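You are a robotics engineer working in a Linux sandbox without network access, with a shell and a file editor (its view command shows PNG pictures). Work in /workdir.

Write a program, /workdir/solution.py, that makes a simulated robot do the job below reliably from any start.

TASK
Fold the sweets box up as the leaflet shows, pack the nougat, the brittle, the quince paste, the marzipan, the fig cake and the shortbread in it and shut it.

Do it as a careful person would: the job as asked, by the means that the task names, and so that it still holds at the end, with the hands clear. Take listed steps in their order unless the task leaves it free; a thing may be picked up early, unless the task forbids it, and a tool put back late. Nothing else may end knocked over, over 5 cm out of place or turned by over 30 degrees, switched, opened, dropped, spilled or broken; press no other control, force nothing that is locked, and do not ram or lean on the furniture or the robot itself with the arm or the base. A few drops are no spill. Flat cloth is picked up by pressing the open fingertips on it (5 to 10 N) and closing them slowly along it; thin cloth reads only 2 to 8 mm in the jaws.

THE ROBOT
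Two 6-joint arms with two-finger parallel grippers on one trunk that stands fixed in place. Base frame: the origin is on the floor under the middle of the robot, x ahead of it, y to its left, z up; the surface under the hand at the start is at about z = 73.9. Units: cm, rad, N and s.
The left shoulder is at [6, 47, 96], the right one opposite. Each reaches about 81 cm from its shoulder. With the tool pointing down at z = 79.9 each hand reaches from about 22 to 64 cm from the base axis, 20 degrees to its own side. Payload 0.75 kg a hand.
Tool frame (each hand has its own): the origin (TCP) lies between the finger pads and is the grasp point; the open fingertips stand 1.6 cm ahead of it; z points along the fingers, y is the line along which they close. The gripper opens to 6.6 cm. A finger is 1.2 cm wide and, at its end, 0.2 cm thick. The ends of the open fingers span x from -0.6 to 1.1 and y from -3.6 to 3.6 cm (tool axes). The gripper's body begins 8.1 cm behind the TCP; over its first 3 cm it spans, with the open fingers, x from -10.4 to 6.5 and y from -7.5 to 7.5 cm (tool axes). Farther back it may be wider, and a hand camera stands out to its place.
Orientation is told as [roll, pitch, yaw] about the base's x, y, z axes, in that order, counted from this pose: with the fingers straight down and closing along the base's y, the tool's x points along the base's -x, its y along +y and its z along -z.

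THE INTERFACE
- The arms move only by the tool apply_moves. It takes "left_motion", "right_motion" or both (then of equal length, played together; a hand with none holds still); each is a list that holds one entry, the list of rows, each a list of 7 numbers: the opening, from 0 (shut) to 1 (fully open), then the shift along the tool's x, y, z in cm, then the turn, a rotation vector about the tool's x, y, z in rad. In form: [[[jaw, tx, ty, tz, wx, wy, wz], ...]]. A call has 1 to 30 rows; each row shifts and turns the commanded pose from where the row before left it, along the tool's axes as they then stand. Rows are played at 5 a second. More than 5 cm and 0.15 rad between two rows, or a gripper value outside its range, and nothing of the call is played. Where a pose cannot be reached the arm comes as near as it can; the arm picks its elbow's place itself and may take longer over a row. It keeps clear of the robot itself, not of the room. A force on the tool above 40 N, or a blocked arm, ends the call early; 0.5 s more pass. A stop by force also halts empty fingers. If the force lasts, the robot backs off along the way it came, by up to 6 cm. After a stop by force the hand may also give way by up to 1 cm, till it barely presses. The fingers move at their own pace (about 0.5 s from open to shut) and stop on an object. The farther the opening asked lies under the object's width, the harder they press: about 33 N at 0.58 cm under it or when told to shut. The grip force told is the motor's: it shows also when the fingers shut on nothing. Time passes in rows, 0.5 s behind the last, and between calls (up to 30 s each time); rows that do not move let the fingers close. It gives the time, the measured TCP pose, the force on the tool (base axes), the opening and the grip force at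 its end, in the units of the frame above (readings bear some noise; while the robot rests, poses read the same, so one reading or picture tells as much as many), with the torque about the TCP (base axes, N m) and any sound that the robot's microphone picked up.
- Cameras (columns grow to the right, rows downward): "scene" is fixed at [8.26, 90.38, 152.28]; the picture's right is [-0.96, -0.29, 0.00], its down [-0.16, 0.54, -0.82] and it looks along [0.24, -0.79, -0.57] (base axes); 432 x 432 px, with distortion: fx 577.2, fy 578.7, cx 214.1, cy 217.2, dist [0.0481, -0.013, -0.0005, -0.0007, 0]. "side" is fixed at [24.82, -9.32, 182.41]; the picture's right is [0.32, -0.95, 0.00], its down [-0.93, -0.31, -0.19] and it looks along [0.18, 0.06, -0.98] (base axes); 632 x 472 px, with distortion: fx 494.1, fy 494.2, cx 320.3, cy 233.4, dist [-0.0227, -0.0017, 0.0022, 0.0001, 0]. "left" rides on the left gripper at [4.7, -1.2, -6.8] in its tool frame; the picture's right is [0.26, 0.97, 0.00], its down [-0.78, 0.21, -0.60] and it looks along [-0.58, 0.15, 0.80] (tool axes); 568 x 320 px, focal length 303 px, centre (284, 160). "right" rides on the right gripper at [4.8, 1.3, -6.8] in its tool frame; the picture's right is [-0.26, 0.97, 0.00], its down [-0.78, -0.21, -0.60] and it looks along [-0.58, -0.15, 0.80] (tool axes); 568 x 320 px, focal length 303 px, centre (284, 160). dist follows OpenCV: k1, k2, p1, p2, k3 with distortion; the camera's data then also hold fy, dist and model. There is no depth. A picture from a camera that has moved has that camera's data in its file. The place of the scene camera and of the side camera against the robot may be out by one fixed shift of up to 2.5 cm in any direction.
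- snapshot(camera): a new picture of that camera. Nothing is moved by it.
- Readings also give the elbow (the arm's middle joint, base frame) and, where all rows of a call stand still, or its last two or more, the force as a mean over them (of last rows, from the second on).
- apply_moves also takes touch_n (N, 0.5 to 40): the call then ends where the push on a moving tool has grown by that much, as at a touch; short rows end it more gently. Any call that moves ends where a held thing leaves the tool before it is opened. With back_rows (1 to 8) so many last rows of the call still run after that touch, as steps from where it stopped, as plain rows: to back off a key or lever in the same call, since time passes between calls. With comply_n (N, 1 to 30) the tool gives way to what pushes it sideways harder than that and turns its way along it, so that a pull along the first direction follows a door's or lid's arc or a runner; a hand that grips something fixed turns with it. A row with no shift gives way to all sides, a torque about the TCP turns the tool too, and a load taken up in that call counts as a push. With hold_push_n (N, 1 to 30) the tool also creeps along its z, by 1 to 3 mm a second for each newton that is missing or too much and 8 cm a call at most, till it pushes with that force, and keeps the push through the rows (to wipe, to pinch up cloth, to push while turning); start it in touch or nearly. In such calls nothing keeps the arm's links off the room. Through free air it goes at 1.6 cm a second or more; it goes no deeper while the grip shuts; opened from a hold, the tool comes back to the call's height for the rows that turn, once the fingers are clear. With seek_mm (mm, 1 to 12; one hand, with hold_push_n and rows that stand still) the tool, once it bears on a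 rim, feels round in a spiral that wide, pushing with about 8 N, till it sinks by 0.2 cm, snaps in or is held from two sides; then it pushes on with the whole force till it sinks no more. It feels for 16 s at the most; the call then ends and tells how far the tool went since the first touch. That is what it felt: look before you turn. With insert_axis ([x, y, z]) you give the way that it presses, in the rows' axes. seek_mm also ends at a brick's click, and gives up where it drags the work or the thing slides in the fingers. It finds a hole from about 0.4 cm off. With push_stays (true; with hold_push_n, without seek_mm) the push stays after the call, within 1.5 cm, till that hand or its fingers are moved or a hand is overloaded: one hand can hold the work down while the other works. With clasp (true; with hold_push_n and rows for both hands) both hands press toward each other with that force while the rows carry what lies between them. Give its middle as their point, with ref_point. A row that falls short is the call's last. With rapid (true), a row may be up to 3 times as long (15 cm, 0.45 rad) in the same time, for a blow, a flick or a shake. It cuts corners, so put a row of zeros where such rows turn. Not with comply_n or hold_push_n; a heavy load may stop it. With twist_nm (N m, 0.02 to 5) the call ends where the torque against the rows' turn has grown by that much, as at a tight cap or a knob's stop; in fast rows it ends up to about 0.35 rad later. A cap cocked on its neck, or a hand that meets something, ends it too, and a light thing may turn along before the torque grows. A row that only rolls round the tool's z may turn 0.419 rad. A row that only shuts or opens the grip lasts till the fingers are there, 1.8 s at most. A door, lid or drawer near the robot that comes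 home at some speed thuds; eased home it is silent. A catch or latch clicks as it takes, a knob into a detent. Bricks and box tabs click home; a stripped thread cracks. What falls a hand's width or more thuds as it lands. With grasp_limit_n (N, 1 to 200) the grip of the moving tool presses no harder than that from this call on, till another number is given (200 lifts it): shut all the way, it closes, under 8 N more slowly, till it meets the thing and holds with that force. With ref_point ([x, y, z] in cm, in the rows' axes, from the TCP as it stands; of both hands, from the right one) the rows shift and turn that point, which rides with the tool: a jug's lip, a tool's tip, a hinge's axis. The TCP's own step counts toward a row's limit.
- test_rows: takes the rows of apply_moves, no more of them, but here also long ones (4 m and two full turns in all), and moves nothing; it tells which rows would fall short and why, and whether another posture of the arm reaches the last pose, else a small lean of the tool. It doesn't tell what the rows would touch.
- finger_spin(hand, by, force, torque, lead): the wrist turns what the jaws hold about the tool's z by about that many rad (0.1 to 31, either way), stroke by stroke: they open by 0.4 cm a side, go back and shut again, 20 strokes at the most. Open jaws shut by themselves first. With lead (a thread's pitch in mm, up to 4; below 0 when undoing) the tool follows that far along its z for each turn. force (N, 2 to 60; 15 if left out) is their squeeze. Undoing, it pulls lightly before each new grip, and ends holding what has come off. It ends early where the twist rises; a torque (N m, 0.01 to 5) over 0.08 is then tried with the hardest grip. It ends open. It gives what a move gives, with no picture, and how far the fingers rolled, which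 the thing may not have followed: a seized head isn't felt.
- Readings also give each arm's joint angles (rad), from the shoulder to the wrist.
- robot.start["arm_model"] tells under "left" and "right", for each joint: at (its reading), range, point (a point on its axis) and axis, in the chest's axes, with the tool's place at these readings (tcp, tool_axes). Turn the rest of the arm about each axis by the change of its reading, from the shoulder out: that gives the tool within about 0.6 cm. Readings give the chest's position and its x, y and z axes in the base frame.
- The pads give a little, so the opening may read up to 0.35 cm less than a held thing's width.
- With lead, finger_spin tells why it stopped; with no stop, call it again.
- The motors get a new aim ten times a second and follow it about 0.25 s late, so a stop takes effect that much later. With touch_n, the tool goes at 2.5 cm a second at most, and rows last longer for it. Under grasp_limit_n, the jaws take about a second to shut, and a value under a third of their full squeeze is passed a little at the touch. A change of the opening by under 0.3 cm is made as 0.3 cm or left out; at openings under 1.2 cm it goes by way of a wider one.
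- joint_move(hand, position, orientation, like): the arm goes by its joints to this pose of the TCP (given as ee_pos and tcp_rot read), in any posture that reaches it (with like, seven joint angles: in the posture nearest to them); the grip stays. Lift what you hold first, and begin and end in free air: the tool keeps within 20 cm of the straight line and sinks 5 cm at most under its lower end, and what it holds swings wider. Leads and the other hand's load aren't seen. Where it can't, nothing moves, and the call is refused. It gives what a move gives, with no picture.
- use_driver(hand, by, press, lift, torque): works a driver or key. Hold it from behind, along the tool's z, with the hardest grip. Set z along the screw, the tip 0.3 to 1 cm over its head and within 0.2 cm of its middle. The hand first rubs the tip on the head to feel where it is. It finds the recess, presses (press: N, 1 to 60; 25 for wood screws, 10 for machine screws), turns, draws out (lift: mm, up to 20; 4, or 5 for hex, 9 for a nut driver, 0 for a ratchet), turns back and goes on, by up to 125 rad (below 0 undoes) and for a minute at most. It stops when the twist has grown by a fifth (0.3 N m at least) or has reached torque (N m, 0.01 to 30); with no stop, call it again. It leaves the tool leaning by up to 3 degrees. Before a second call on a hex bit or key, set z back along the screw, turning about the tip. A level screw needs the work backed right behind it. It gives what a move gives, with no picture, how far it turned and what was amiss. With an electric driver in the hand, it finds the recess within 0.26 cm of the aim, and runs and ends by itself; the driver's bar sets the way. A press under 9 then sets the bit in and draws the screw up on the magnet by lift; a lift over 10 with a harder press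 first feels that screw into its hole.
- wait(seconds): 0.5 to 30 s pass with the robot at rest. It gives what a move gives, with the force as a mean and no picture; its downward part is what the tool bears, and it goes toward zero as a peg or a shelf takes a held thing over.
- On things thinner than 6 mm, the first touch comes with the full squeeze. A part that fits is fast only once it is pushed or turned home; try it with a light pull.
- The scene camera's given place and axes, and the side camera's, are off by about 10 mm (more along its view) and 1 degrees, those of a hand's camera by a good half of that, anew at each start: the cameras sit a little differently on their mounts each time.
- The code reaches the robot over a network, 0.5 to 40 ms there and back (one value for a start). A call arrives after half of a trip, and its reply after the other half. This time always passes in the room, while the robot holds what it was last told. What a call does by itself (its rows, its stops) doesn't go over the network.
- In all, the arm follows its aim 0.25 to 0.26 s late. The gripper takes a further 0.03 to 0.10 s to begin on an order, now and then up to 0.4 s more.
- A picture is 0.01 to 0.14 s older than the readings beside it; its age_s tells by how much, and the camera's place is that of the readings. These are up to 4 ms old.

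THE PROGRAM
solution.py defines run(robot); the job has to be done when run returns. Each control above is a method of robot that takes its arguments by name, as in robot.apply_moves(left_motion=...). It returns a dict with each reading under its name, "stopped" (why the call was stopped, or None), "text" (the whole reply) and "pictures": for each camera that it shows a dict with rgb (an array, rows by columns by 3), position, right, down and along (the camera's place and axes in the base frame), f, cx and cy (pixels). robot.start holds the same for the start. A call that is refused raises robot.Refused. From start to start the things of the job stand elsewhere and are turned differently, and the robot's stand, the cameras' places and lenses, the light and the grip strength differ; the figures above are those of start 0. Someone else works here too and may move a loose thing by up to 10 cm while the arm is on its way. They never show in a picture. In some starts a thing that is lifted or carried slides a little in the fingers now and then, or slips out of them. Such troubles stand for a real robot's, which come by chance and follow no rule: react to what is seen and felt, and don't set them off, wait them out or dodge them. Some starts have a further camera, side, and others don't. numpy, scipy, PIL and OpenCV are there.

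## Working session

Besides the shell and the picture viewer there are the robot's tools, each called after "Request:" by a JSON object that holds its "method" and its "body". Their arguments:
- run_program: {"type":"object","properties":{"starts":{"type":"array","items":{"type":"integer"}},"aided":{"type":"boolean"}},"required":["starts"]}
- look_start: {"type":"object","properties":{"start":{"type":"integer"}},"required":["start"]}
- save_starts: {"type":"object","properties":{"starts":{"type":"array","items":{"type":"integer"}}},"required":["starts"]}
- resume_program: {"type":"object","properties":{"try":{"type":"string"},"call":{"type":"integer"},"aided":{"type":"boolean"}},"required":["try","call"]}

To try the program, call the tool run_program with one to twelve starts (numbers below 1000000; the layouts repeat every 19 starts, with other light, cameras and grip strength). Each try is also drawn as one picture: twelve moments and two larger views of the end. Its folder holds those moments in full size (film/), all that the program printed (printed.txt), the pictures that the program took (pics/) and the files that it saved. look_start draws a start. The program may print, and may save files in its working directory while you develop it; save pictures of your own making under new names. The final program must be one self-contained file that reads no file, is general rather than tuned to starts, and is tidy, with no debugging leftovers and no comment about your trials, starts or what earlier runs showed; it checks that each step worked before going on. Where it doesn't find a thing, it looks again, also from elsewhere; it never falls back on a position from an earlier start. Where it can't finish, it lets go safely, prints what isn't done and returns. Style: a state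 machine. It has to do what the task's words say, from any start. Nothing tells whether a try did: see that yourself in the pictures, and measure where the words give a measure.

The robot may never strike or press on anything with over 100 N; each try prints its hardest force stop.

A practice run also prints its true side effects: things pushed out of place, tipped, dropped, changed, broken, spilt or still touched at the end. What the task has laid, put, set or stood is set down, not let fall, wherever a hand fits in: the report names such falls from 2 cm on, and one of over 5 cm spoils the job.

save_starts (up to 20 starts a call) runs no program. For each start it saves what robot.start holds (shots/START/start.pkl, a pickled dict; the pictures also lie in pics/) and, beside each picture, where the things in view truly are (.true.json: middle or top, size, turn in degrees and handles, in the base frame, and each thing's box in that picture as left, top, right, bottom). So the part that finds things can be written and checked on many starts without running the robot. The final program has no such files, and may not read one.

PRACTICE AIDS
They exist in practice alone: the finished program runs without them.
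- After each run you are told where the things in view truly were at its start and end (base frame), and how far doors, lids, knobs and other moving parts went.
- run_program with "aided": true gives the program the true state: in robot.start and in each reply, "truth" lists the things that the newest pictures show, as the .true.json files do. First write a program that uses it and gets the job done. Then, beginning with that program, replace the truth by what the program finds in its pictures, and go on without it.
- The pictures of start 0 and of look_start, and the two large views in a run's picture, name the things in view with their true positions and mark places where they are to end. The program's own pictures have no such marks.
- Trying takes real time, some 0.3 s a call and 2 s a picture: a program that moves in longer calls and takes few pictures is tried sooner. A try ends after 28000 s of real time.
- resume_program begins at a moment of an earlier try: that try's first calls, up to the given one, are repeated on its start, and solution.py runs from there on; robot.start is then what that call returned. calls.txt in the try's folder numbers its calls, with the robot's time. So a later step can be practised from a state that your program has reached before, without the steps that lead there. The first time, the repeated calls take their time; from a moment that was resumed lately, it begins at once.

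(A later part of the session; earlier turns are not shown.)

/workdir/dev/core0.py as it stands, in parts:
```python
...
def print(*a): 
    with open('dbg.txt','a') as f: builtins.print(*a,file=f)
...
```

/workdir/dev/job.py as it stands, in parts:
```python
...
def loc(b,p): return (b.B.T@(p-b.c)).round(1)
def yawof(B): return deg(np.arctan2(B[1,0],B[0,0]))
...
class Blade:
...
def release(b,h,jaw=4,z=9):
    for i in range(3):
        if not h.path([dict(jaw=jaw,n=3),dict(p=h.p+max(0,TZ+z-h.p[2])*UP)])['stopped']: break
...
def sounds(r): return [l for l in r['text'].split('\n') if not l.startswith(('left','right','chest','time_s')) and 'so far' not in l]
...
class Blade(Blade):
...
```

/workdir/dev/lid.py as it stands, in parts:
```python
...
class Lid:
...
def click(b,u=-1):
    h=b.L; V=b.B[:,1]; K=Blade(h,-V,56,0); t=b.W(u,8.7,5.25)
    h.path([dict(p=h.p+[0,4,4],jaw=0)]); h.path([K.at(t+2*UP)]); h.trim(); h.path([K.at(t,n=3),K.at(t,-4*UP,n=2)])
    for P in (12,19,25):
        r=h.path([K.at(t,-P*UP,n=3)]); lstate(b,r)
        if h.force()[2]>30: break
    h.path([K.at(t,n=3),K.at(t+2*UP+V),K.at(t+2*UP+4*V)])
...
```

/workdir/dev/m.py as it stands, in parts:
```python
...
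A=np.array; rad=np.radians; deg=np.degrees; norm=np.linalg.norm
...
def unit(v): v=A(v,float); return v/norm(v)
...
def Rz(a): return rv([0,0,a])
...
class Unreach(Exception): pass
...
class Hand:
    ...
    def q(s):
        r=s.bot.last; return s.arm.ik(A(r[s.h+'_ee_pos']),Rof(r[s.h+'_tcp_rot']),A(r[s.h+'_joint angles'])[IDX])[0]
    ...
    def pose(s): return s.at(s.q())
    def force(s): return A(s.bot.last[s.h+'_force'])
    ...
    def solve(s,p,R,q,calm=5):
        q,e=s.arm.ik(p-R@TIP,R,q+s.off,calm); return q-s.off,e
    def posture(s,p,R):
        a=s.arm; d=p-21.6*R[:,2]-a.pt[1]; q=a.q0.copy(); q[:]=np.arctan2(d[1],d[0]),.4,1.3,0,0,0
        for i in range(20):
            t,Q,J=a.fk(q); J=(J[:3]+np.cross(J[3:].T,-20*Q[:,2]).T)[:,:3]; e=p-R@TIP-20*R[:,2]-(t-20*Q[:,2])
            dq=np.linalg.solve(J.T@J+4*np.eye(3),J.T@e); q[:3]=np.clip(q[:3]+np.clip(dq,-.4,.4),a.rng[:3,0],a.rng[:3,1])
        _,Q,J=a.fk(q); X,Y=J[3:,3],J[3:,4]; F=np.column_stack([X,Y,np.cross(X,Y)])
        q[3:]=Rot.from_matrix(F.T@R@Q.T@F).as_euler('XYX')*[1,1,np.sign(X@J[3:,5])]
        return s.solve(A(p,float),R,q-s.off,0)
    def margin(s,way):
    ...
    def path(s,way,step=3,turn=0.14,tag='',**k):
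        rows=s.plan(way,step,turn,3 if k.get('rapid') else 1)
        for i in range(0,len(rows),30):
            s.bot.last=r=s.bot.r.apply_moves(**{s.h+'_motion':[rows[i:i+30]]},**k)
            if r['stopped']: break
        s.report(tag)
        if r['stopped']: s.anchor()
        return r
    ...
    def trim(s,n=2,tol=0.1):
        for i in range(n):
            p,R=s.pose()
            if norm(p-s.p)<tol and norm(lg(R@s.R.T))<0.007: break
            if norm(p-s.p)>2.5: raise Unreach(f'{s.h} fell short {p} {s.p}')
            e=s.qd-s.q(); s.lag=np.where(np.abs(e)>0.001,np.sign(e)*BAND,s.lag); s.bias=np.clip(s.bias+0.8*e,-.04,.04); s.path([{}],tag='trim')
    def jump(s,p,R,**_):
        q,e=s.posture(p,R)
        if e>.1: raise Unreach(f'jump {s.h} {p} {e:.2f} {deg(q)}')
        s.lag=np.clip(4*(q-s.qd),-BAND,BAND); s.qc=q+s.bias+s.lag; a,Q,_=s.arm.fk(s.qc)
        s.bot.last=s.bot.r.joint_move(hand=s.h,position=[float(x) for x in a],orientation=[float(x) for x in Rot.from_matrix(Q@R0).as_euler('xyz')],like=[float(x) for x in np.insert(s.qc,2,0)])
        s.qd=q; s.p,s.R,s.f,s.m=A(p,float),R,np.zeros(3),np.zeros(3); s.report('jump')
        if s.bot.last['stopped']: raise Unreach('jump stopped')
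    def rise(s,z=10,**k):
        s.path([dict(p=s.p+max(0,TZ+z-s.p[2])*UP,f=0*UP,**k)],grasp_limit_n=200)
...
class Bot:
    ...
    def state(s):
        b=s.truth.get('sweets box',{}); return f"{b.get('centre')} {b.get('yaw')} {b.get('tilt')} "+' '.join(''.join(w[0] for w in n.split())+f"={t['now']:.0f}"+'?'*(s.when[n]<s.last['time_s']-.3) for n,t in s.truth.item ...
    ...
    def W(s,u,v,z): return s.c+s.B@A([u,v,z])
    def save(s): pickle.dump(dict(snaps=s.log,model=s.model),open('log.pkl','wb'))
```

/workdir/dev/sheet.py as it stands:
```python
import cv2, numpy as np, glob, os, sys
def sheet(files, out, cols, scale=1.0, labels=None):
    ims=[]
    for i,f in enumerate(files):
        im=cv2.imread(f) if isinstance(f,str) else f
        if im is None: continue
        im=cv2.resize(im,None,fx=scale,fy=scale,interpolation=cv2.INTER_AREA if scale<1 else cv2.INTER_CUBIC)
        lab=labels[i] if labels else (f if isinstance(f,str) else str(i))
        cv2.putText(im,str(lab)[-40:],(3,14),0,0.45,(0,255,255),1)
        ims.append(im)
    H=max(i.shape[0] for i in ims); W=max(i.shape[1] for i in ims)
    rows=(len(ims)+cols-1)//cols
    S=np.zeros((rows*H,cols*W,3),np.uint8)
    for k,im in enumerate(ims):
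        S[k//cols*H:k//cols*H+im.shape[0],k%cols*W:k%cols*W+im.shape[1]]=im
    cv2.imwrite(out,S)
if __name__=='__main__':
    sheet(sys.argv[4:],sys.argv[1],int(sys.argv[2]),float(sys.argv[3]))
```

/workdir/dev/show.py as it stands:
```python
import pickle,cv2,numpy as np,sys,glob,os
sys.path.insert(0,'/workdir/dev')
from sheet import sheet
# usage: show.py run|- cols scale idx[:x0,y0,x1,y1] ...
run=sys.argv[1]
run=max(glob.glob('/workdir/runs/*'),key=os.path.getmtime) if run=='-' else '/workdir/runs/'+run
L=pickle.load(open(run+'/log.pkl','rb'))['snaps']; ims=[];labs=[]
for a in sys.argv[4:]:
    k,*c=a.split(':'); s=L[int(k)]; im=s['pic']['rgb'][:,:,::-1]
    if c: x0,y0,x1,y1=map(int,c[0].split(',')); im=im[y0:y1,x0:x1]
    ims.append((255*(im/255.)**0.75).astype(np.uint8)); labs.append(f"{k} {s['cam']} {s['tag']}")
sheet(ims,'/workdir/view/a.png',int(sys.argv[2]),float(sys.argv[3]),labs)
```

```bash
cd /workdir && cat >> dev/lid.py <<'E'
def lidnow(b):
    t=b.truth['lid']; p=b.B.T@(A(t['pivot'])-b.c); return deg(np.arctan2(p[2]-.15,-10.15-p[1])),t['now']
def lstate(b,r=None,cams=('scene','side')):
    for c in cams: b.snap(c)
    t=b.truth
    print(*[f"{h.h[0]} {loc(b,h.pose()[0])} {h.force().round()}" for h in (b.L,b.R)],b.c[:2],round(yawof(b.B)),'be=%.0f'%lidnow(b)[0],*[''.join(w[0] for w in n.split())+f"={t[n]['now']:.0f}"+'?'*(b.when[n]<b.last['time_s']-.3) for n in ('lid','right lid wing','left lid wing','lid flap','wall top','right back ear','left back ear') if n in t],[s[:80] for s in sounds(r) if s] if r else '')
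def vblock(b,u=0):
    c,B=b.c.copy(),b.B.copy(); V=B[:,1]
    def at(v,z,lam,o=0,f=0,**k):
        K=Blade(b.R,V,lam,o); R=K.R if K.R[:,1]@K.n*sg>0 else K.R@Rz(np.pi)
        return dict(K.at(c+B@[u,v,z],f*V),R=R,jaw=o,ramp=1,**k)
    K=Blade(b.R,V,66,0); sg=np.sign(K.R[:,1]@K.n); return at
E
cat > solution.py <<'E'
import sys,time; sys.path.insert(0,'/workdir/dev')
from lid import *
def run(robot):
    b=Bot(robot,17); L=b.L; R=b.R; L.jaw=0
    try:
        lstate(b); c0=b.c.copy(); V=b.B[:,1]
        release(b,L,3,7.5); click(b)
        K=Blade(L,-V,45,0); L.path([K.at(b.W(0,12,3.8))]); L.trim(); L.path([K.at(b.W(0,10.5,3.8),n=3)]); lstate(b)
        at=vblock(b); be,la=lidnow(b); e=Lid(b,be,la); t=loc(b,e.H+16.5*e.e-1.5*e.n); R.rise(22,jaw=0)
        R.jump(**at(t[1]-10,t[2]+9,66)); R.path([at(t[1]-10,t[2],66),at(t[1],t[2],66)]); R.trim()
        def step(way):
            lstate(b,R.path(way))
            if norm(b.c-c0)>3: raise Unreach('box moved')
        step([at(-24,13,66),at(-18,13,66)]); step([at(-15.5,9,66,n=3),at(-14.5,4.3,66,n=4)])
        step([at(-10.4,4.2,66,f=3,n=6)]); step([at(-10.4,4.2,66,6.6,f=3,n=5)])
        for lam in (45,25,10): step([at(-10.4,4.2,lam,6.6,f=3,n=5)])
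    except (Unreach,robot.Refused) as e: print('FAIL',e)
    finally: b.snap('scene'); b.snap('right'); print(b.state()); b.save()
E
cat > /tmp/s.py <<'E'
import sys; sys.path.insert(0,'/workdir/dev')
import lid
lid.lidnow=lambda b:(13,10)
_s=lid.Bot.snap
def snap(s,*a):
    c=getattr(s,'c',None); B=getattr(s,'B',None); _s(s,*a)
    if c is not None: s.c,s.B=c,B
lid.Bot.snap=snap
import runpy; runpy.run_path('/workdir/dev/fake.py',run_name='__main__')
E
python3 - <<'E'
import pickle
L=pickle.load(open('/workdir/runs/073_start17/log.pkl','rb'))['snaps']
print([(i,s['read']['time_s']) for i,s in enumerate(L)][15:28])
E
python3 /tmp/s.py 073_start17 24
```

```text
[(15, 759.5), (16, 764.0), (17, 765.0), (18, 766.8), (19, 766.8), (20, 781.7), (21, 781.7), (22, 787.4), (23, 787.4), (24, 787.4), (25, 787.4), (26, 796.5), (27, 796.5)]
l [0.  9.7 2.3] [-2.  2.  4.] r [  0.  -27.1  26. ] [ 1.  1. -2.] [ 33.1 -14.7] 14 be=13 l=49 rlw=93 llw=93 lf=81 wt=72 rbe=82 lbe=78 
l [-1.2 10.3  2.1] [-2.  2.  4.] r [  0.  -27.1  26. ] [ 1.  1. -2.] [ 33.1 -14.7] 14 be=13 l=49 rlw=93 llw=93 lf=81 wt=72 rbe=82 lbe=78 []
l [-1.2 11.3  0.6] [-2.  2.  4.] r [  0.  -27.1  26. ] [ 1.  1. -2.] [ 33.1 -14.7] 14 be=13 l=49 rlw=93 llw=93 lf=81 wt=72 rbe=82 lbe=78 []
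l [-1.2 12.2 -0.6] [-2.  2.  4.] r [  0.  -27.1  26. ] [ 1.  1. -2.] [ 33.1 -14.7] 14 be=13 l=49 rlw=93 llw=93 lf=81 wt=72 rbe=82 lbe=78 []
l [ 0.  10.4  3.4] [-2.  2.  4.] r [  0.  -27.1  26. ] [ 1.  1. -2.] [ 33.1 -14.7] 14 be=13 l=49 rlw=93 llw=93 lf=81 wt=72 rbe=82 lbe=78 
l [ 0.  10.4  3.4] [-2.  2.  4.] r [  0.  -17.9  13.4] [ 1.  1. -2.] [ 33.1 -14.7] 14 be=13 l=49 rlw=93 llw=93 lf=81 wt=72 rbe=82 lbe=78 []
l [ 0.  10.4  3.4] [-2.  2.  4.] r [  0.1 -14.4   4.1] [ 1.  1. -2.] [ 33.1 -14.7] 14 be=13 l=49 rlw=93 llw=93 lf=81 wt=72 rbe=82 lbe=78 []
l [ 0.  10.4  3.4] [-2.  2.  4.] r [-0.1 -9.5  4.8] [ 1.  1. -2.] [ 33.1 -14.7] 14 be=13 l=49 rlw=93 llw=93 lf=81 wt=72 rbe=82 lbe=78 []
l [ 0.  10.4  3.4] [-2.  2.  4.] r [-0.2 -8.1  8. ] [ 1.  1. -2.] [ 33.1 -14.7] 14 be=13 l=49 rlw=93 llw=93 lf=81 wt=72 rbe=82 lbe=78 []
l [ 0.  10.4  3.4] [-2.  2.  4.] r [-0.1 -6.9  7.3] [ 1.  1. -2.] [ 33.1 -14.7] 14 be=13 l=49 rlw=93 llw=93 lf=81 wt=72 rbe=82 lbe=78 []
l [ 0.  10.4  3.4] [-2.  2.  4.] r [ 0.2 -5.9  6.5] [ 1.  1. -2.] [ 33.1 -14.7] 14 be=13 l=49 rlw=93 llw=93 lf=81 wt=72 rbe=82 lbe=78 []
l [ 0.  10.4  3.4] [-2.  2.  4.] r [-0.4 -5.6  4.7] [ 1.  1. -2.] [ 33.1 -14.7] 14 be=13 l=49 rlw=93 llw=93 lf=81 wt=72 rbe=82 lbe=78 []
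[33.1, -14.7, 74.0] -166.0 0 wt=72 iw=108 fw=90 lfe=90 ls=88 rs=88 lbe=78 rbe=82 lf=81 llw=93 l=49 rlw=93
sim s 29.500000000000114
```

```bash
cd /workdir && cat > solution.py <<'E'
import sys,time; sys.path.insert(0,'/workdir/dev')
from lid import *
def run(robot):
    b=Bot(robot,17); L=b.L; R=b.R; L.jaw=0
    try:
        lstate(b); c0=b.c.copy(); V=b.B[:,1]
        release(b,L,3,7.5); click(b); lstate(b)
        K=Blade(L,-V,45,0); t=b.W(0,9.6,5.3); L.path([K.at(t+2*UP)]); L.trim(); L.path([K.at(t,n=3),K.at(t,-4*UP,n=2),K.at(t,-11*UP,n=2)]); lstate(b)
        at=vblock(b); be,la=lidnow(b); e=Lid(b,be,la); t=loc(b,e.H+16.5*e.e-1.5*e.n); R.rise(22,jaw=0)
        R.jump(**at(t[1]-10,t[2]+9,66)); R.path([at(t[1]-10,t[2],66),at(t[1],t[2],66)]); R.trim()
        def step(way):
            lstate(b,R.path(way))
            if norm(b.c-c0)>3: raise Unreach('box moved')
        step([at(-24,13,66),at(-18,13,66)]); step([at(-15.5,9,66,n=3),at(-14.5,4.3,66,n=4)])
        step([at(-10.4,4.2,66,f=2,n=6)]); step([at(-10.4,4.2,66,6.6,f=2,n=5)])
        for lam in (45,30,22,16,10): step([at(-10.4,4.2,lam,6.6,f=2,n=4)])
    except (Unreach,robot.Refused) as e: print('FAIL',e)
    finally: b.snap('scene'); b.snap('right'); print(b.state()); b.save()
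E
python3 /tmp/s.py 073_start17 24 | tail -2
```

```text
[33.1, -14.7, 74.0] -166.0 0 wt=72 iw=108 fw=90 lfe=90 ls=88 rs=88 lbe=78 rbe=82 lf=81 llw=93 l=49 rlw=93
sim s 32.29999999999984
```

Request:
{"method": "resume_program", "body": {"try": "073_start17", "call": 720, "aided": true}}

```text
start 17: the program crashed; ended at 788 s after 4 calls; force stops 0; side effects: sweets box front is still touched; sweets box inner is still touched; picture: runs/074_start17/film.png
truly, at the start (base frame, cm): sweets box middle [41.2, -15.1, 74.0], turned -179.0 degrees; nougat middle [28.4, 10.8, 74.8], turned 5.0 degrees; sweets box inside top [41.2, -15.3, 74.2], turned -179.0 degrees; brittle middle [29.3, 21.3, 74.8], turned -24.0 degrees; quince paste middle [39.0, 9.9, 74.8], turned -4.0 degrees; marzipan middle [40.4, 23.0, 74.8], turned -30.0 degrees; fig cake middle [56.7, 9.2, 74.8], turned 20.0 degrees; shortbread middle [48.5, 11.5, 74.8], turned 36.0 degrees; sweets box inner wall middle [40.9, 3.0, 74.0], turned to 0.0 degrees (shut 90.0, open 0.0); sweets box right side middle [28.6, -15.4, 74.0], turned to 0.0 degrees (shut 90.0, open 0.0); sweets box wall top middle [40.9, 0.3, 74.0], turned to -0.0 degrees (shut 90.0, open 0.0); sweets box right front ear middle [28.4, -2.6, 74.0], turned to -0.0 degrees (shut 90.0, open 0.0); sweets box front wall middle [41.0, -2.5, 74.0], turned to -0.0 degrees (shut 90.0, open 0.0); sweets box right back ear middle [28.8, -27.9, 74.0], turned to 0.0 degrees (shut 90.0, open 0.0); sweets box back wall middle [41.4, -27.8, 74.0], turned to -0.0 degrees (shut 90.0, open 0.0); sweets box left side middle [53.8, -14.9, 74.0], turned to 0.0 degrees (shut 90.0, open 0.0)
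truly, at the end (base frame, cm): sweets box middle [33.1, -14.7, 74.0], turned -166.0 degrees; nougat middle [28.4, 10.8, 74.8], turned 5.0 degrees; sweets box inside top [33.1, -14.9, 74.2], turned -166.0 degrees; brittle middle [29.3, 21.3, 74.8], turned -24.0 degrees; quince paste middle [39.0, 9.9, 74.8], turned -4.0 degrees; marzipan middle [40.4, 23.0, 74.8], turned -30.0 degrees; fig cake middle [56.7, 9.2, 74.8], turned 20.0 degrees; shortbread middle [48.5, 11.5, 74.8], turned 36.0 degrees; sweets box inner wall middle [30.7, -5.5, 76.8], turned to 108.4 degrees (shut 90.0, open 0.0); sweets box wall top middle [30.6, -5.2, 79.1], turned to 71.7 degrees (shut 90.0, open 0.0); sweets box front wall middle [30.6, -4.9, 76.5], turned to 89.9 degrees (shut 90.0, open 0.0); sweets box left side middle [43.0, -12.2, 76.5], turned to 88.4 degrees (shut 90.0, open 0.0); sweets box right side middle [23.2, -17.3, 76.5], turned to 88.5 degrees (shut 90.0, open 0.0); sweets box lid flap middle [40.9, -44.9, 85.9], turned to 81.1 degrees (shut 90.0, open 0.0); sweets box left back ear middle [43.0, -22.9, 76.6], turned to 77.7 degrees (shut 90.0, open 0.0); sweets box right back ear middle [28.4, -26.5, 76.6], turned to 81.6 degrees (shut 90.0, open 0.0)
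truly, parts that move: sweets box inner wall turns from 90 (shut) to 0 (open) degrees: 0 at the start, 0 to 108.4 on the way, 108.4 at the end; sweets box right side turns from 90 (shut) to 0 (open) degrees: 0 at the start, 0 to 88.8 on the way, 88.5 at the end; sweets box wall top turns from 90 (shut) to 0 (open) degrees: -0 at the start, -0 to 74 on the way, 71.7 at the end; sweets box right front ear turns from 90 (shut) to 0 (open) degrees: -0 at the start, -0 to -0 on the way, -0 at the end; sweets box front wall turns from 90 (shut) to 0 (open) degrees: -0 at the start, -0 to 90.4 on the way, 89.9 at the end; sweets box right back ear turns from 90 (shut) to 0 (open) degrees: 0 at the start, 0 to 81.6 on the way, 81.6 at the end; sweets box back wall turns from 90 (shut) to 0 (open) degrees: -0 at the start, -0 to -0 on the way, -0 at the end; sweets box left side turns from 90 (shut) to 0 (open) degrees: 0 at the start, 0 to 88.5 on the way, 88.4 at the end
[33.1, -14.7, 74.0] -166.0 0 iw=108 wt=72 fw=90 ls=88 rs=88 lf=81 lbe=78 rbe=82
Traceback (most recent call last):
  File "solution.py", line 6, in run
    lstate(b); c0=b.c.copy(); V=b.B[:,1]
    ~~~~~~^^^
  File "/workdir/dev/lid.py", line 99, in lstate
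    print(*[f"{h.h[0]} {loc(b,h.pose()[0])} {h.force().round()}" for h in (b.L,b.R)],b.c[:2],round(yawof(b.B)),'be=%.0f'%lidnow(b)[0],*[''.join(w[0] for w in n.split())+f"={t[n]['now']:.0f}"+'?'*(b.when[n]<b.last['time_s']-.3) for n in ('lid','right lid wing','left lid wing','lid flap','wall top','right back ear','left back ear') if n in t],[s[:80] for s in sounds(r) if s] if r else '')
                                                                                                                         ~~~~~~^^^
  File "/workdir/dev/lid.py", line 95, in lidnow
    t=b.truth['lid']; p=b.B.T@(A(t['pivot'])-b.c); return deg(np.arctan2(p[2]-.15,-10.15-p[1])),t['now']
      ~~~~~~~^^^^^^^
KeyError: 'lid'
```

```bash
cd /workdir && cat >> dev/lid.py <<'E'
def lidnow(b):
    n=max((n for n in ('lid','lid flap') if n in b.truth),key=lambda n:b.when[n]); t=b.truth[n]; p=b.B.T@(A(t['pivot'])-b.c); v,z=-10.15-p[1],p[2]-.15
    if n=='lid': return deg(np.arctan2(z,v)),t['now']
    la=np.arccos(np.clip((v*v+z*z-4.9**2-19.3**2)/(2*4.9*19.3),-1,1)); return deg(np.arctan2(z,v)-np.arctan2(19.3*np.sin(la),4.9+19.3*np.cos(la))),deg(la)
def lstate(b,r=None,cams=('scene','side')):
    for c in cams: b.snap(c)
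    t=b.truth
    print(*[f"{h.h[0]} {loc(b,h.pose()[0])} {h.force().round()}" for h in (b.L,b.R)],b.c[:2],round(yawof(b.B)),'be=%.0f la=%.0f'%lidnow(b),*[''.join(w[0] for w in n.split())+f"={t[n]['now']:.0f}"+'?'*(b.when[n]<b.last['time_s']-.3) for n in ('right lid wing','left lid wing','lid flap','wall top','right back ear','left back ear') if n in t],[s[:80] for s in sounds(r) if s] if r else '')
E
sed -i 's/be,la=lidnow(b); e=Lid/be,la=13,10; e=Lid/' solution.py; python3 /tmp/s.py 073_start17 24 | tail -2; python3 - <<'E'
import pickle
L=pickle.load(open('/workdir/runs/074_start17/log.pkl','rb'))['snaps']
print([(s['cam'],list(s['truth'])) for s in L][:2]); print(L[0]['truth'].get('lid flap'))
E
```

```text
[33.1, -14.7, 74.0] -166.0 0 wt=72 iw=108 fw=90 lfe=90 ls=88 rs=88 lbe=78 rbe=82 lf=81 llw=93 l=49 rlw=93
sim s 32.29999999999984
[('scene', ['sweets box', 'nougat', 'inside', 'brittle', 'quince paste', 'marzipan', 'fig cake', 'shortbread', 'inner wall', 'wall top', 'front wall', 'left side', 'right side', 'lid flap', 'left back ear', 'right back ear']), ('side', ['sweets box', 'nougat', 'inside', 'brittle', 'quince paste', 'marzipan', 'fig cake', 'shortbread', 'inner wall', 'wall top', 'front wall', 'left side', 'right side', 'lid flap', 'left back ear', 'right back ear'])]
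{'name': 'sweets box lid flap', 'centre': [40.9, -44.9, 85.9], 'handles': [[40.7, -44.5, 87.1]], 'moves': 'turns', 'axis': [-0.97, -0.25, 0.0], 'pivot': [41.0, -45.6, 84.0], 'now': 81.1, 'shut_open': [90.0, 0.0]}
```

Request:
{"method": "resume_program", "body": {"try": "073_start17", "call": 720, "aided": true}}

```text
start 17: the program ran to its end; ended at 802 s after 23 calls; force stops 0; side effects: none; picture: runs/075_start17/film.png
truly, at the start (base frame, cm): sweets box middle [41.2, -15.1, 74.0], turned -179.0 degrees; nougat middle [28.4, 10.8, 74.8], turned 5.0 degrees; sweets box inside top [41.2, -15.3, 74.2], turned -179.0 degrees; brittle middle [29.3, 21.3, 74.8], turned -24.0 degrees; quince paste middle [39.0, 9.9, 74.8], turned -4.0 degrees; marzipan middle [40.4, 23.0, 74.8], turned -30.0 degrees; fig cake middle [56.7, 9.2, 74.8], turned 20.0 degrees; shortbread middle [48.5, 11.5, 74.8], turned 36.0 degrees; sweets box inner wall middle [40.9, 3.0, 74.0], turned to 0.0 degrees (shut 90.0, open 0.0); sweets box right side middle [28.6, -15.4, 74.0], turned to 0.0 degrees (shut 90.0, open 0.0); sweets box wall top middle [40.9, 0.3, 74.0], turned to -0.0 degrees (shut 90.0, open 0.0); sweets box right front ear middle [28.4, -2.6, 74.0], turned to -0.0 degrees (shut 90.0, open 0.0); sweets box front wall middle [41.0, -2.5, 74.0], turned to -0.0 degrees (shut 90.0, open 0.0); sweets box right back ear middle [28.8, -27.9, 74.0], turned to 0.0 degrees (shut 90.0, open 0.0); sweets box back wall middle [41.4, -27.8, 74.0], turned to -0.0 degrees (shut 90.0, open 0.0); sweets box left side middle [53.8, -14.9, 74.0], turned to 0.0 degrees (shut 90.0, open 0.0)
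truly, at the end (base frame, cm): sweets box middle [33.1, -14.7, 74.0], turned -166.0 degrees; nougat middle [28.4, 10.8, 74.8], turned 5.0 degrees; sweets box inside top [33.1, -14.9, 74.2], turned -166.0 degrees; brittle middle [29.3, 21.3, 74.8], turned -24.0 degrees; quince paste middle [39.0, 9.9, 74.8], turned -4.0 degrees; marzipan middle [40.4, 23.0, 74.8], turned -30.0 degrees; fig cake middle [56.7, 9.2, 74.8], turned 20.0 degrees; shortbread middle [48.5, 11.5, 74.8], turned 36.0 degrees; sweets box wall top middle [30.6, -5.2, 79.1], turned to 69.6 degrees (shut 90.0, open 0.0); sweets box front wall middle [30.6, -4.9, 76.5], turned to 89.8 degrees (shut 90.0, open 0.0); sweets box inner wall middle [30.7, -5.6, 76.8], turned to 108.9 degrees (shut 90.0, open 0.0); sweets box lid flap middle [40.9, -44.9, 85.9], turned to 81.1 degrees (shut 90.0, open 0.0); sweets box left side middle [43.0, -12.2, 76.5], turned to 88.4 degrees (shut 90.0, open 0.0); sweets box right side middle [23.2, -17.3, 76.5], turned to 88.4 degrees (shut 90.0, open 0.0); sweets box lid middle [38.9, -37.5, 79.3], turned to 22.2 degrees (shut 90.0, open 0.0); sweets box left lid wing middle [48.1, -34.5, 81.2], turned to 93.2 degrees (shut 90.0, open 0.0)
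truly, parts that move: sweets box inner wall turns from 90 (shut) to 0 (open) degrees: 0 at the start, 0 to 108.9 on the way, 108.9 at the end; sweets box right side turns from 90 (shut) to 0 (open) degrees: 0 at the start, 0 to 88.5 on the way, 88.4 at the end; sweets box wall top turns from 90 (shut) to 0 (open) degrees: -0 at the start, -0 to 71.7 on the way, 69.6 at the end; sweets box right front ear turns from 90 (shut) to 0 (open) degrees: -0 at the start, -0 to -0 on the way, -0 at the end; sweets box front wall turns from 90 (shut) to 0 (open) degrees: -0 at the start, -0 to 89.9 on the way, 89.8 at the end; sweets box right back ear turns from 90 (shut) to 0 (open) degrees: 0 at the start, 0 to 81.6 on the way, 81.6 at the end; sweets box back wall turns from 90 (shut) to 0 (open) degrees: -0 at the start, -0 to -0 on the way, -0 at the end; sweets box left side turns from 90 (shut) to 0 (open) degrees: 0 at the start, 0 to 88.4 on the way, 88.4 at the end
l [-0.   9.7  2.3] [-1.  4.  4.] r [ -0.  -27.1  26. ] [ 1. -0. -3.] [ 33.1 -14.7] 14 be=7 la=22 lf=81 wt=72 rbe=82 lbe=78 
l [ 0.4 12.3  1.6] [ 0. -1.  2.] r [  0.  -27.2  26.2] [ 1.  1. -1.] [ 33.1 -14.7] 14 be=6 la=22 llw=93 lf=81 wt=70 rbe=82? lbe=78? []
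l [ 0.2 13.3  0.4] [ 0. -2.  4.] r [  0.  -27.2  26.2] [ 1.  0. -1.] [ 33.1 -14.7] 14 be=6 la=22 llw=93 lf=81 wt=70 rbe=82? lbe=78? []
l [ 0.2 13.4  0.4] [ 2. -7.  7.] r [  0.  -27.2  26.2] [ 1.  0. -1.] [ 33.1 -14.7] 14 be=6 la=22 llw=93 lf=81 wt=70 rbe=82? lbe=78? []
l [ 0.3 14.4  6. ] [ 3. -3. -3.] r [  0.1 -27.2  26.3] [ 1.  0. -2.] [ 33.1 -14.7] 14 be=6 la=22 llw=93 lf=81 wt=70 rbe=82? lbe=78? 
FAIL left fell short [30.15 -1.38 79.85] [30.81 -5.5  81.32]
[33.1, -14.7, 74.0] -166.0 0 iw=109 wt=70 fw=90 ls=88 rs=88 lf=81 lbe=78? rbe=82? l=22 llw=93
```

```bash
cd /workdir && grep -v snap runs/075_start17/dbg.txt | cut -c1-220; grep -n "l " runs/070_start17/dbg.txt | grep -v snap | tail -22 | cut -c1-200; cat runs/070_start17/printed.txt
```

```text
789.4 l  [30.6 -4.8 80.2] e [-0.2  0.5 -1.2] [ 1.3  0.6 -0.2] F [ 1. -1. -3.] -3 j 3.02 0.1
790.3 l  [30.5 -1.1 84.3] e [-0.3  0.3 -1.1] [ 1.1  0.4 -0.2] F [ 4. -9. -1.] -2 j 0.0 17.6
792.7 l  [29.8 -6.  81.4] e [-0.3  0.6  0.1] [10.2  2.4 -0.9] F [ 1. -1.  1.] -2 j 0.0 18.0
793.6 l trim [30.3 -4.8 79.9] e [ 0.2  1.8 -1.4] [7.7 0.8 1.9] F [-0. -1.  1.] -3 j 0.0 18.1
794.4 l trim [30.7 -4.4 79.4] e [ 0.6  2.2 -1.9] [7.8 1.5 3. ] F [-0. -1.  0.] -2 j 0.0 18.2
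796.0 l  [31.  -4.  77.1] e [ 0.9  2.6 -2.2] [8.3 0.2 3.4] F [-0.  1.  1.] -2 j 0.0 18.1
797.1 l  [30.5 -2.7 75.5] e [ 0.5  3.9 -3.8] [11.6  0.4  2.8] F [ 0. -1.  2.] -1 j 0.0 17.9
798.3 l  [30.1 -1.7 74.3] e [ 0.   4.8 -5. ] [14.2  1.1  2.4] F [ 0. -2.  4.] -1 j 0.0 18.0
799.5 l  [30.  -1.7 74.3] e [-0.   4.9 -5. ] [14.6  1.4  2.2] F [ 2. -7.  7.] -1 j 0.0 17.9
801.2 l  [29.9 -0.6 79.9] e [ 0.9  2.1 -1.4] [7.7 0.1 3.8] F [ 3. -3. -3.] -2 j 0.0 18.5
802.0 l  [30.2 -1.4 79.9] e [-0.7  4.1 -1.5] [0.5 0.3 4. ] F [-1.  4.  3.] 0 j 0.0 17.8
4:508.6 l  [32.   0.6 87.3] e [ 0.4 -0.1  0.9] [-1.  -0.3 -0.3] F [ 4. -8. -0.] -3 j 0.0 19.6
5:510.8 l  [33.6 -5.5 82.8] e [ 0.  -0.5  1.5] [-0.7 -0.5 -1. ] F [ 1. -1.  2.] -3 j 0.0 19.8
6:511.5 l trim [33.4 -5.1 81.7] e [-0.1 -0.2  0.4] [-0.6  0.  -0.4] F [-0.  1.  2.] -2 j 0.0 19.9
7:512.4 l trim [33.6 -5.  81.2] e [ 0.   0.  -0.1] [-0.2  0.3  0.1] F [ 1. -0.  2.] -3 j 0.0 19.5
8:514.1 l  [33.6 -5.  79.4] e [ 0.1 -0.   0.1] [ 0.2 -0.6 -0.3] F [-3.  3.  9.] -2 j 0.0 19.8
11:515.4 l  [33.6 -4.9 79.3] e [0.1 0.1 0. ] [ 1.2 -2.1 -1.6] F [ 0. -2. 17.] -3 j 0.0 19.3
14:516.6 l  [33.6 -4.9 79.3] e [ 0.   0.1 -0. ] [ 2.4 -3.4 -2.7] F [ 0. -3. 28.] -3 j 0.0 19.1 heard: click, click
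17:517.8 l  [33.6 -4.8 79.2] e [ 0.   0.2 -0.1] [ 3.4 -5.3 -4. ] F [ 1. -4. 38.] -2 j 0.0 19.6
20:519.4 l  [33.7 -1.9 82.8] e [ 0.1  0.1 -0.5] [0.  0.5 0.7] F [ 3. -5. -4.] -2 j 0.0 19.3
l [-0.9  8.7  5.5] [-3.  3.  9.] r [ 5.6 -5.3 15.4] [ 3.  1. -2.] 0.0 fw=90 wt=72 iw=107 rs=88 ls=88 rfe=90 lfe=90 []
l [-0.9  8.8  5.4] [ 0. -2. 17.] r [ 5.6 -5.3 15.4] [ 2.  1. -3.] 0.0 fw=90 wt=76 iw=102 rs=89 ls=89 rfe=90 lfe=90 []
l [-1.1  8.7  5.4] [ 0. -3. 28.] r [ 5.7 -5.3 15.4] [ 2.  1. -3.] 0.0 fw=89 wt=82 iw=97 rs=89 ls=89 rfe=90 lfe=90 ['heard: click, click']
l [-1.1  8.8  5.3] [ 1. -4. 38.] r [ 5.7 -5.3 15.4] [ 2.  1. -2.] 0.0 fw=90 wt=92 iw=89 rs=89 ls=89 rfe=90 lfe=90 []
time_s: 517.8
left_ee_pos: [33.61, -3.07, 79.8]
left_tcp_rot: [-0.869, -0.114, -0.068]
left_force: [0.7, -3.7, 38.2]
left_torque: [-0.54, 0.55, 0.27]
left_opening: 0.0
left_finger_force: 19.6
left_joint angles: [0.906, 0.709, 0.0, 1.698, 1.632, 0.476, -0.661]
left_elbow: [20.79, 28.1, 114.9]
right_ee_pos: [40.47, -20.51, 90.37]
right_tcp_rot: [1.037, -0.028, 0.016]
right_force: [1.7, 0.6, -2.3]
right_torque: [-0.04, -0.05, -0.11]
right_opening: 0.0
right_finger_force: 19.5
right_joint angles: [0.264, 0.328, 0.0, 2.066, 1.356, 1.018, -0.723]
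right_elbow: [20.8, -43.0, 122.48]
left joints allow a turn about the tool's z of: [2.269, -3.665]
chest position: [-0.03, -0.01, 96.0]
chest axes: [[1.0, 0.0, 0.0004], [0.0, 1.0, 0.0001], [-0.0004, -0.0001, 1.0]]
l [-0.8 11.4  8.9] [ 3. -5. -4.] r [ 5.7 -5.7 15.4] [ 2.  1. -2.] 0.0 fw=89 wt=91 iw=88 rs=89 ls=89 rfe=90 lfe=90 []
[34.3, -13.3, 74.1] 179.0 0 wt=91 iw=88 fw=89 rfe=90 ls=89 rs=89 lbe=77 lfe=90
```

```bash
cd /workdir && cat >> dev/lid.py <<'E'
def azim(h,p): return unit((A(p)-h.arm.pt[1])*[1,1,0])
def click(b,u=-1):
    h=b.L; V=b.B[:,1]; t=b.W(u,8.7,5.25); K=Blade(h,azim(h,t),56,0)
    h.path([dict(p=h.p+[0,4,4],jaw=0)]); h.jump(**K.at(t+4*UP+2*V)); h.path([K.at(t+2*UP)]); h.trim(); h.path([K.at(t,n=3),K.at(t,-4*UP,n=2)])
    for P in (12,19,25):
        r=h.path([K.at(t,-P*UP,n=3)]); lstate(b,r)
        if h.force()[2]>30 or 'click' in r['text']: break
    h.path([K.at(t,n=3),K.at(t+2*UP+V)])
E
sed -i 's/K=Blade(L,-V,45,0); t=b.W(0,9.6,5.3);/t=b.W(0,9.6,5.3); K=Blade(L,azim(L,t),50,0);/' solution.py; python3 /tmp/s.py 073_start17 24 | tail -2
```

```text
[33.1, -14.7, 74.0] -166.0 0 wt=72 iw=108 fw=90 lfe=90 ls=88 rs=88 lbe=78 rbe=82 lf=81 llw=93 l=49 rlw=93
sim s 2.3999999999999773
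```

Request:
{"method": "resume_program", "body": {"try": "073_start17", "call": 720, "aided": true}}

```text
start 17: the program ran to its end; ended at 790 s after 6 calls; force stops 0; side effects: none; picture: runs/076_start17/film.png
truly, at the start (base frame, cm): sweets box middle [41.2, -15.1, 74.0], turned -179.0 degrees; nougat middle [28.4, 10.8, 74.8], turned 5.0 degrees; sweets box inside top [41.2, -15.3, 74.2], turned -179.0 degrees; brittle middle [29.3, 21.3, 74.8], turned -24.0 degrees; quince paste middle [39.0, 9.9, 74.8], turned -4.0 degrees; marzipan middle [40.4, 23.0, 74.8], turned -30.0 degrees; fig cake middle [56.7, 9.2, 74.8], turned 20.0 degrees; shortbread middle [48.5, 11.5, 74.8], turned 36.0 degrees; sweets box inner wall middle [40.9, 3.0, 74.0], turned to 0.0 degrees (shut 90.0, open 0.0); sweets box right side middle [28.6, -15.4, 74.0], turned to 0.0 degrees (shut 90.0, open 0.0); sweets box wall top middle [40.9, 0.3, 74.0], turned to -0.0 degrees (shut 90.0, open 0.0); sweets box right front ear middle [28.4, -2.6, 74.0], turned to -0.0 degrees (shut 90.0, open 0.0); sweets box front wall middle [41.0, -2.5, 74.0], turned to -0.0 degrees (shut 90.0, open 0.0); sweets box right back ear middle [28.8, -27.9, 74.0], turned to 0.0 degrees (shut 90.0, open 0.0); sweets box back wall middle [41.4, -27.8, 74.0], turned to -0.0 degrees (shut 90.0, open 0.0); sweets box left side middle [53.8, -14.9, 74.0], turned to 0.0 degrees (shut 90.0, open 0.0)
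truly, at the end (base frame, cm): sweets box middle [33.1, -14.7, 74.0], turned -166.0 degrees; nougat middle [28.4, 10.8, 74.8], turned 5.0 degrees; sweets box inside top [33.1, -14.9, 74.2], turned -166.0 degrees; brittle middle [29.3, 21.3, 74.8], turned -24.0 degrees; quince paste middle [39.0, 9.9, 74.8], turned -4.0 degrees; marzipan middle [40.4, 23.0, 74.8], turned -30.0 degrees; fig cake middle [56.7, 9.2, 74.8], turned 20.0 degrees; shortbread middle [48.5, 11.5, 74.8], turned 36.0 degrees; sweets box wall top middle [30.6, -5.2, 79.1], turned to 69.6 degrees (shut 90.0, open 0.0); sweets box front wall middle [30.6, -4.9, 76.5], turned to 89.8 degrees (shut 90.0, open 0.0); sweets box inner wall middle [30.7, -5.6, 76.8], turned to 108.9 degrees (shut 90.0, open 0.0); sweets box lid flap middle [40.9, -44.9, 85.9], turned to 81.1 degrees (shut 90.0, open 0.0); sweets box left side middle [43.0, -12.2, 76.5], turned to 88.4 degrees (shut 90.0, open 0.0); sweets box right side middle [23.2, -17.3, 76.5], turned to 88.4 degrees (shut 90.0, open 0.0); sweets box lid middle [38.9, -37.5, 79.3], turned to 22.2 degrees (shut 90.0, open 0.0); sweets box left lid wing middle [48.1, -34.5, 81.2], turned to 93.2 degrees (shut 90.0, open 0.0)
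truly, parts that move: sweets box inner wall turns from 90 (shut) to 0 (open) degrees: 0 at the start, 0 to 108.9 on the way, 108.9 at the end; sweets box right side turns from 90 (shut) to 0 (open) degrees: 0 at the start, 0 to 88.5 on the way, 88.4 at the end; sweets box wall top turns from 90 (shut) to 0 (open) degrees: -0 at the start, -0 to 71.7 on the way, 69.6 at the end; sweets box right front ear turns from 90 (shut) to 0 (open) degrees: -0 at the start, -0 to -0 on the way, -0 at the end; sweets box front wall turns from 90 (shut) to 0 (open) degrees: -0 at the start, -0 to 89.9 on the way, 89.8 at the end; sweets box right back ear turns from 90 (shut) to 0 (open) degrees: 0 at the start, 0 to 81.6 on the way, 81.6 at the end; sweets box back wall turns from 90 (shut) to 0 (open) degrees: -0 at the start, -0 to -0 on the way, -0 at the end; sweets box left side turns from 90 (shut) to 0 (open) degrees: 0 at the start, 0 to 88.4 on the way, 88.4 at the end
l [-0.   9.7  2.3] [-1.  4.  4.] r [ -0.  -27.1  26. ] [ 1. -0. -3.] [ 33.1 -14.7] 14 be=7 la=22 lf=81 wt=72 rbe=82 lbe=78 
FAIL jump left [29.58 -4.65 83.29] 0.91 [ 65.9   29.17 113.09 175.05  13.84 -87.76]
[33.1, -14.7, 74.0] -166.0 0 iw=109 wt=70 fw=90 ls=88 rs=88 lf=81 lbe=78? rbe=82? l=22 llw=93
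```

```bash
cd /workdir && python3 - <<'E'
s=open('dev/m.py').read()
s=s.replace("""        return s.solve(A(p,float),R,q-s.off,0)""","""        if abs(q[3])>2.2: q[3:]=q[3]-np.pi*np.sign(q[3]),-q[4],q[5]-np.pi*np.sign(q[5])
        if abs(q[4])<.1: q[3:]=0,q[4]*np.cos(q[3]),(q[5]+q[3]*np.sign(X@J[3:,5])+np.pi)%(2*np.pi)-np.pi
        return s.solve(A(p,float),R,q-s.off,5*(abs(q[4])<.1))""")
open('dev/m.py','w').write(s)
E
python3 /tmp/s.py 073_start17 24 | cut -c1-100 | tail -12
```

```text
l [-0.2 11.1  2.6] [-2.  2.  4.] r [  0.  -27.1  26. ] [ 1.  1. -2.] [ 33.1 -14.7] 14 be=13 la=10 rl
l [-0.2 11.1  2.6] [-2.  2.  4.] r [  0.  -17.9  13.4] [ 1.  1. -2.] [ 33.1 -14.7] 14 be=13 la=10 rl
l [-0.2 11.1  2.6] [-2.  2.  4.] r [  0.1 -14.4   4.1] [ 1.  1. -2.] [ 33.1 -14.7] 14 be=13 la=10 rl
l [-0.2 11.1  2.6] [-2.  2.  4.] r [-0.1 -9.8  4.7] [ 1.  1. -2.] [ 33.1 -14.7] 14 be=13 la=10 rlw=9
l [-0.2 11.1  2.6] [-2.  2.  4.] r [-0.1 -8.4  7.9] [ 1.  1. -2.] [ 33.1 -14.7] 14 be=13 la=10 rlw=9
l [-0.2 11.1  2.6] [-2.  2.  4.] r [-0.1 -7.3  7.1] [ 1.  1. -2.] [ 33.1 -14.7] 14 be=13 la=10 rlw=9
l [-0.2 11.1  2.6] [-2.  2.  4.] r [ 0.3 -6.5  6.7] [ 1.  1. -2.] [ 33.1 -14.7] 14 be=13 la=10 rlw=9
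l [-0.2 11.1  2.6] [-2.  2.  4.] r [ 0.3 -6.2  6.2] [ 1.  1. -2.] [ 33.1 -14.7] 14 be=13 la=10 rlw=9
l [-0.2 11.1  2.6] [-2.  2.  4.] r [-0.1 -6.1  5.1] [ 1.  1. -2.] [ 33.1 -14.7] 14 be=13 la=10 rlw=9
l [-0.2 11.1  2.6] [-2.  2.  4.] r [-0.3 -6.1  4.6] [ 1.  1. -2.] [ 33.1 -14.7] 14 be=13 la=10 rlw=9
[33.1, -14.7, 74.0] -166.0 0 wt=72 iw=108 fw=90 lfe=90 ls=88 rs=88 lbe=78 rbe=82 lf=81 llw=93 l=49 r
sim s 33.69999999999993
```

Request:
{"method": "resume_program", "body": {"try": "073_start17", "call": 720, "aided": true}}

```text
start 17: the program ran to its end; ended at 828 s after 61 calls; force stops 0; side effects: sweets box roll is still touched; sweets box lid is still touched; sweets box flap is still touched; picture: runs/077_start17/film.png
truly, at the start (base frame, cm): sweets box middle [41.2, -15.1, 74.0], turned -179.0 degrees; nougat middle [28.4, 10.8, 74.8], turned 5.0 degrees; sweets box inside top [41.2, -15.3, 74.2], turned -179.0 degrees; brittle middle [29.3, 21.3, 74.8], turned -24.0 degrees; quince paste middle [39.0, 9.9, 74.8], turned -4.0 degrees; marzipan middle [40.4, 23.0, 74.8], turned -30.0 degrees; fig cake middle [56.7, 9.2, 74.8], turned 20.0 degrees; shortbread middle [48.5, 11.5, 74.8], turned 36.0 degrees; sweets box inner wall middle [40.9, 3.0, 74.0], turned to 0.0 degrees (shut 90.0, open 0.0); sweets box right side middle [28.6, -15.4, 74.0], turned to 0.0 degrees (shut 90.0, open 0.0); sweets box wall top middle [40.9, 0.3, 74.0], turned to -0.0 degrees (shut 90.0, open 0.0); sweets box right front ear middle [28.4, -2.6, 74.0], turned to -0.0 degrees (shut 90.0, open 0.0); sweets box front wall middle [41.0, -2.5, 74.0], turned to -0.0 degrees (shut 90.0, open 0.0); sweets box right back ear middle [28.8, -27.9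, 74.0], turned to 0.0 degrees (shut 90.0, open 0.0); sweets box back wall middle [41.4, -27.8, 74.0], turned to -0.0 degrees (shut 90.0, open 0.0); sweets box left side middle [53.8, -14.9, 74.0], turned to 0.0 degrees (shut 90.0, open 0.0)
truly, at the end (base frame, cm): sweets box middle [33.1, -14.5, 74.0], turned -165.0 degrees; nougat middle [28.4, 10.8, 74.8], turned 5.0 degrees; sweets box inside top [33.1, -14.7, 74.2], turned -165.0 degrees; brittle middle [29.3, 21.3, 74.8], turned -24.0 degrees; quince paste middle [39.0, 9.9, 74.8], turned -4.0 degrees; marzipan middle [40.4, 23.0, 74.8], turned -30.0 degrees; fig cake middle [56.7, 9.2, 74.8], turned 20.0 degrees; shortbread middle [48.5, 11.5, 74.8], turned 36.0 degrees; sweets box wall top middle [30.5, -4.9, 79.2], turned to 53.1 degrees (shut 90.0, open 0.0); sweets box lid flap middle [30.7, -5.4, 81.9], turned to 80.8 degrees (shut 90.0, open 0.0); sweets box front wall middle [30.5, -4.7, 76.5], turned to 89.5 degrees (shut 90.0, open 0.0); sweets box inner wall middle [31.1, -7.0, 77.9], turned to 74.9 degrees (shut 90.0, open 0.0); sweets box back wall middle [35.6, -24.3, 76.5], turned to 90.9 degrees (shut 90.0, open 0.0); sweets box lid middle [33.2, -15.2, 81.4], turned to 74.6 degrees (shut 90.0, open 0.0); sweets box right lid wing middle [23.8, -16.9, 79.6], turned to 92.9 degrees (shut 90.0, open 0.0); sweets box left side middle [43.0, -11.9, 76.5], turned to 87.1 degrees (shut 90.0, open 0.0)
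truly, parts that move: sweets box inner wall turns from 90 (shut) to 0 (open) degrees: 0 at the start, 0 to 108.9 on the way, 74.9 at the end; sweets box right side turns from 90 (shut) to 0 (open) degrees: 0 at the start, 0 to 88.5 on the way, 87.9 at the end; sweets box wall top turns from 90 (shut) to 0 (open) degrees: -0 at the start, -0 to 71.7 on the way, 53.1 at the end; sweets box right front ear turns from 90 (shut) to 0 (open) degrees: -0 at the start, -0 to 90.1 on the way, 90.1 at the end; sweets box front wall turns from 90 (shut) to 0 (open) degrees: -0 at the start, -0 to 90.2 on the way, 89.5 at the end; sweets box right back ear turns from 90 (shut) to 0 (open) degrees: 0 at the start, 0 to 90 on the way, 90 at the end; sweets box back wall turns from 90 (shut) to 0 (open) degrees: -0 at the start, -0 to 90.9 on the way, 90.9 at the end; sweets box left side turns from 90 (shut) to 0 (open) degrees: 0 at the start, 0 to 88.4 on the way, 87.1 at the end
l [-0.   9.7  2.3] [-1.  4.  4.] r [ -0.  -27.1  26. ] [ 1. -0. -3.] [ 33.1 -14.7] 14 be=7 la=22 lf=81 wt=72 rbe=82 lbe=78 
l [-1.1  8.7  5.3] [ 0. -2. 14.] r [  0.  -27.2  26.2] [ 1.  0. -1.] [ 33.1 -14.7] 14 be=12 la=22 lf=81 wt=70 rbe=82 lbe=78? []
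l [-1.1  8.7  5.3] [ 3. -4. 22.] r [  0.  -27.2  26.2] [ 0.  1. -2.] [ 33.1 -14.7] 14 be=12 la=22 lf=81 wt=70 rbe=82 lbe=78? []
l [-1.1  8.7  5.3] [ 1. -4. 32.] r [  0.1 -27.2  26.3] [ 2.  0. -1.] [ 33.1 -14.7] 14 be=12 la=22 lf=81 wt=70 rbe=82 lbe=78? []
l [-0.9  9.5  7.3] [ 2. -4. -4.] r [ -0.3 -27.3  26.3] [ 1. -0. -2.] [ 33.  -14.6] 15 be=6 la=22 llw=93 lf=81 wt=70 rbe=82? lbe=78? 
l [-0.1  9.5  5.3] [ 1. -3. 10.] r [ -0.4 -27.3  26.3] [ 2.  0. -0.] [ 33.  -14.6] 15 be=6 la=22 llw=93 lf=81 wt=70 rbe=82? lbe=78? 
l [-0.1  9.5  5.3] [-1.  1. 13.] r [ -0.  -18.   13.3] [ 4. -2. -4.] [ 33.  -14.6] 15 be=23 la=51 rlw=93 llw=93 lf=81 wt=55 rbe=82? lbe=78? []
l [-0.1  9.6  5.3] [-1.  1. 13.] r [  0.2 -14.8   4.5] [-2. -1.  2.] [ 33.  -14.6] 15 be=37 la=37 rlw=93? llw=93 lf=81? wt=52 rbe=82 lbe=80 []
l [-0.2  9.5  5.3] [-1.  1. 13.] r [  0.2 -10.4   4.7] [ 3. -3. -2.] [ 33.1 -14.5] 15 be=90 la=31 rlw=93 llw=93 lf=81? wt=52 rbe=90 lbe=91 []
l [-0.2  9.5  5.3] [-1.  2. 13.] r [ 0.1 -9.   7.5] [ 4. -4. -4.] [ 33.1 -14.5] 15 be=90 la=35 rlw=93 llw=93 lf=81? wt=52 rbe=90? lbe=91? []
l [-0.2  9.5  5.3] [-2.  1. 13.] r [ 0.2 -8.1  6.9] [ 5. -2. -3.] [ 33.1 -14.5] 15 be=90 la=47 rlw=93? llw=93 lf=81 wt=52 rbe=90? lbe=91? []
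l [-0.2  9.5  5.3] [-1.  2. 14.] r [ 0.2 -7.5  6.3] [ 2. -4. -2.] [ 33.1 -14.5] 15 be=90 la=62 rlw=93 llw=93 lf=81 wt=52 rbe=90? lbe=91? []
l [-0.2  9.5  5.3] [-0.  1. 12.] r [ 0.2 -7.3  5.9] [ 1. -4. -2.] [ 33.1 -14.5] 15 be=90 la=70 rlw=93 llw=93 lf=81 wt=52 rbe=90? lbe=91? []
l [-0.2  9.5  5.3] [-2.  1. 13.] r [ 0.2 -7.2  5.8] [ -5. -11.   9.] [ 33.1 -14.5] 15 be=90 la=75 rlw=93 llw=93 lf=81 wt=52 rbe=90? lbe=91? []
l [-0.2  9.6  5.3] [-2.  5. 14.] r [ 0.2 -7.2  6.1] [ -9. -18.  29.] [ 33.1 -14.5] 15 be=90 la=75 rlw=93 llw=93 lf=81 wt=53 rbe=90? lbe=91? []
[33.1, -14.5, 74.0] -165.0 0 iw=75 wt=53 fw=90 ls=87 rs=88? lf=81 lbe=91? rbe=90? l=75 llw=93 rlw=93 bw=91 rfe=90?
```

```bash
cd /workdir && python3 dev/show.py - 2 1.5 -- -2 -1 2>/dev/null || python3 dev/show.py - 2 1.5 -2 -1; sed -n '1,400p' runs/077_start17/calls.txt | tail -64 | awk '{printf "%s %s %s; ",$1,$2,$4}'
```

```text
337 420.8 joint_move; 338 422.1 apply_moves; 339 422.9 apply_moves; 340 424.2 apply_moves; 341 425.2 apply_moves; 342 425.2 snapshot; 343 427.2 apply_moves; 344 427.9 apply_moves; 345 428.6 apply_moves; 346 430.6 apply_moves; 347 430.6 snapshot; 348 430.6 snapshot; 349 431.8 apply_moves; 350 431.8 snapshot; 351 431.9 snapshot; 352 433.5 apply_moves; 353 433.5 snapshot; 354 433.6 snapshot; 355 434.7 apply_moves; 356 434.7 snapshot; 357 434.8 snapshot; 358 435.9 apply_moves; 359 435.9 snapshot; 360 436.0 snapshot; 361 438.7 apply_moves; 362 438.8 snapshot; 363 438.8 snapshot; 364 438.8 snapshot; 365 441.2 apply_moves; 366 442.6 apply_moves; 367 442.6 snapshot; 368 444.0 apply_moves; 369 444.0 snapshot; 370 444.1 snapshot; 371 445.4 apply_moves; 372 446.2 joint_move; 373 447.4 apply_moves; 374 448.1 apply_moves; 375 448.9 apply_moves; 376 450.2 apply_moves; 377 451.2 apply_moves; 378 451.2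 snapshot; 379 453.4 apply_moves; 380 454.1 apply_moves; 381 454.8 apply_moves; 382 456.8 apply_moves; 383 456.8 snapshot; 384 456.9 snapshot; 385 458.2 apply_moves; 386 458.2 snapshot; 387 458.3 snapshot; 388 460.1 apply_moves; 389 460.2 snapshot; 390 460.2 snapshot; 391 461.4 apply_moves; 392 461.4 snapshot; 393 461.4 snapshot; 394 462.6 apply_moves; 395 462.6 snapshot; 396 462.6 snapshot; 397 463.8 apply_moves; 398 463.8 snapshot; 399 463.8 snapshot; 400 465.0 apply_moves; 
```

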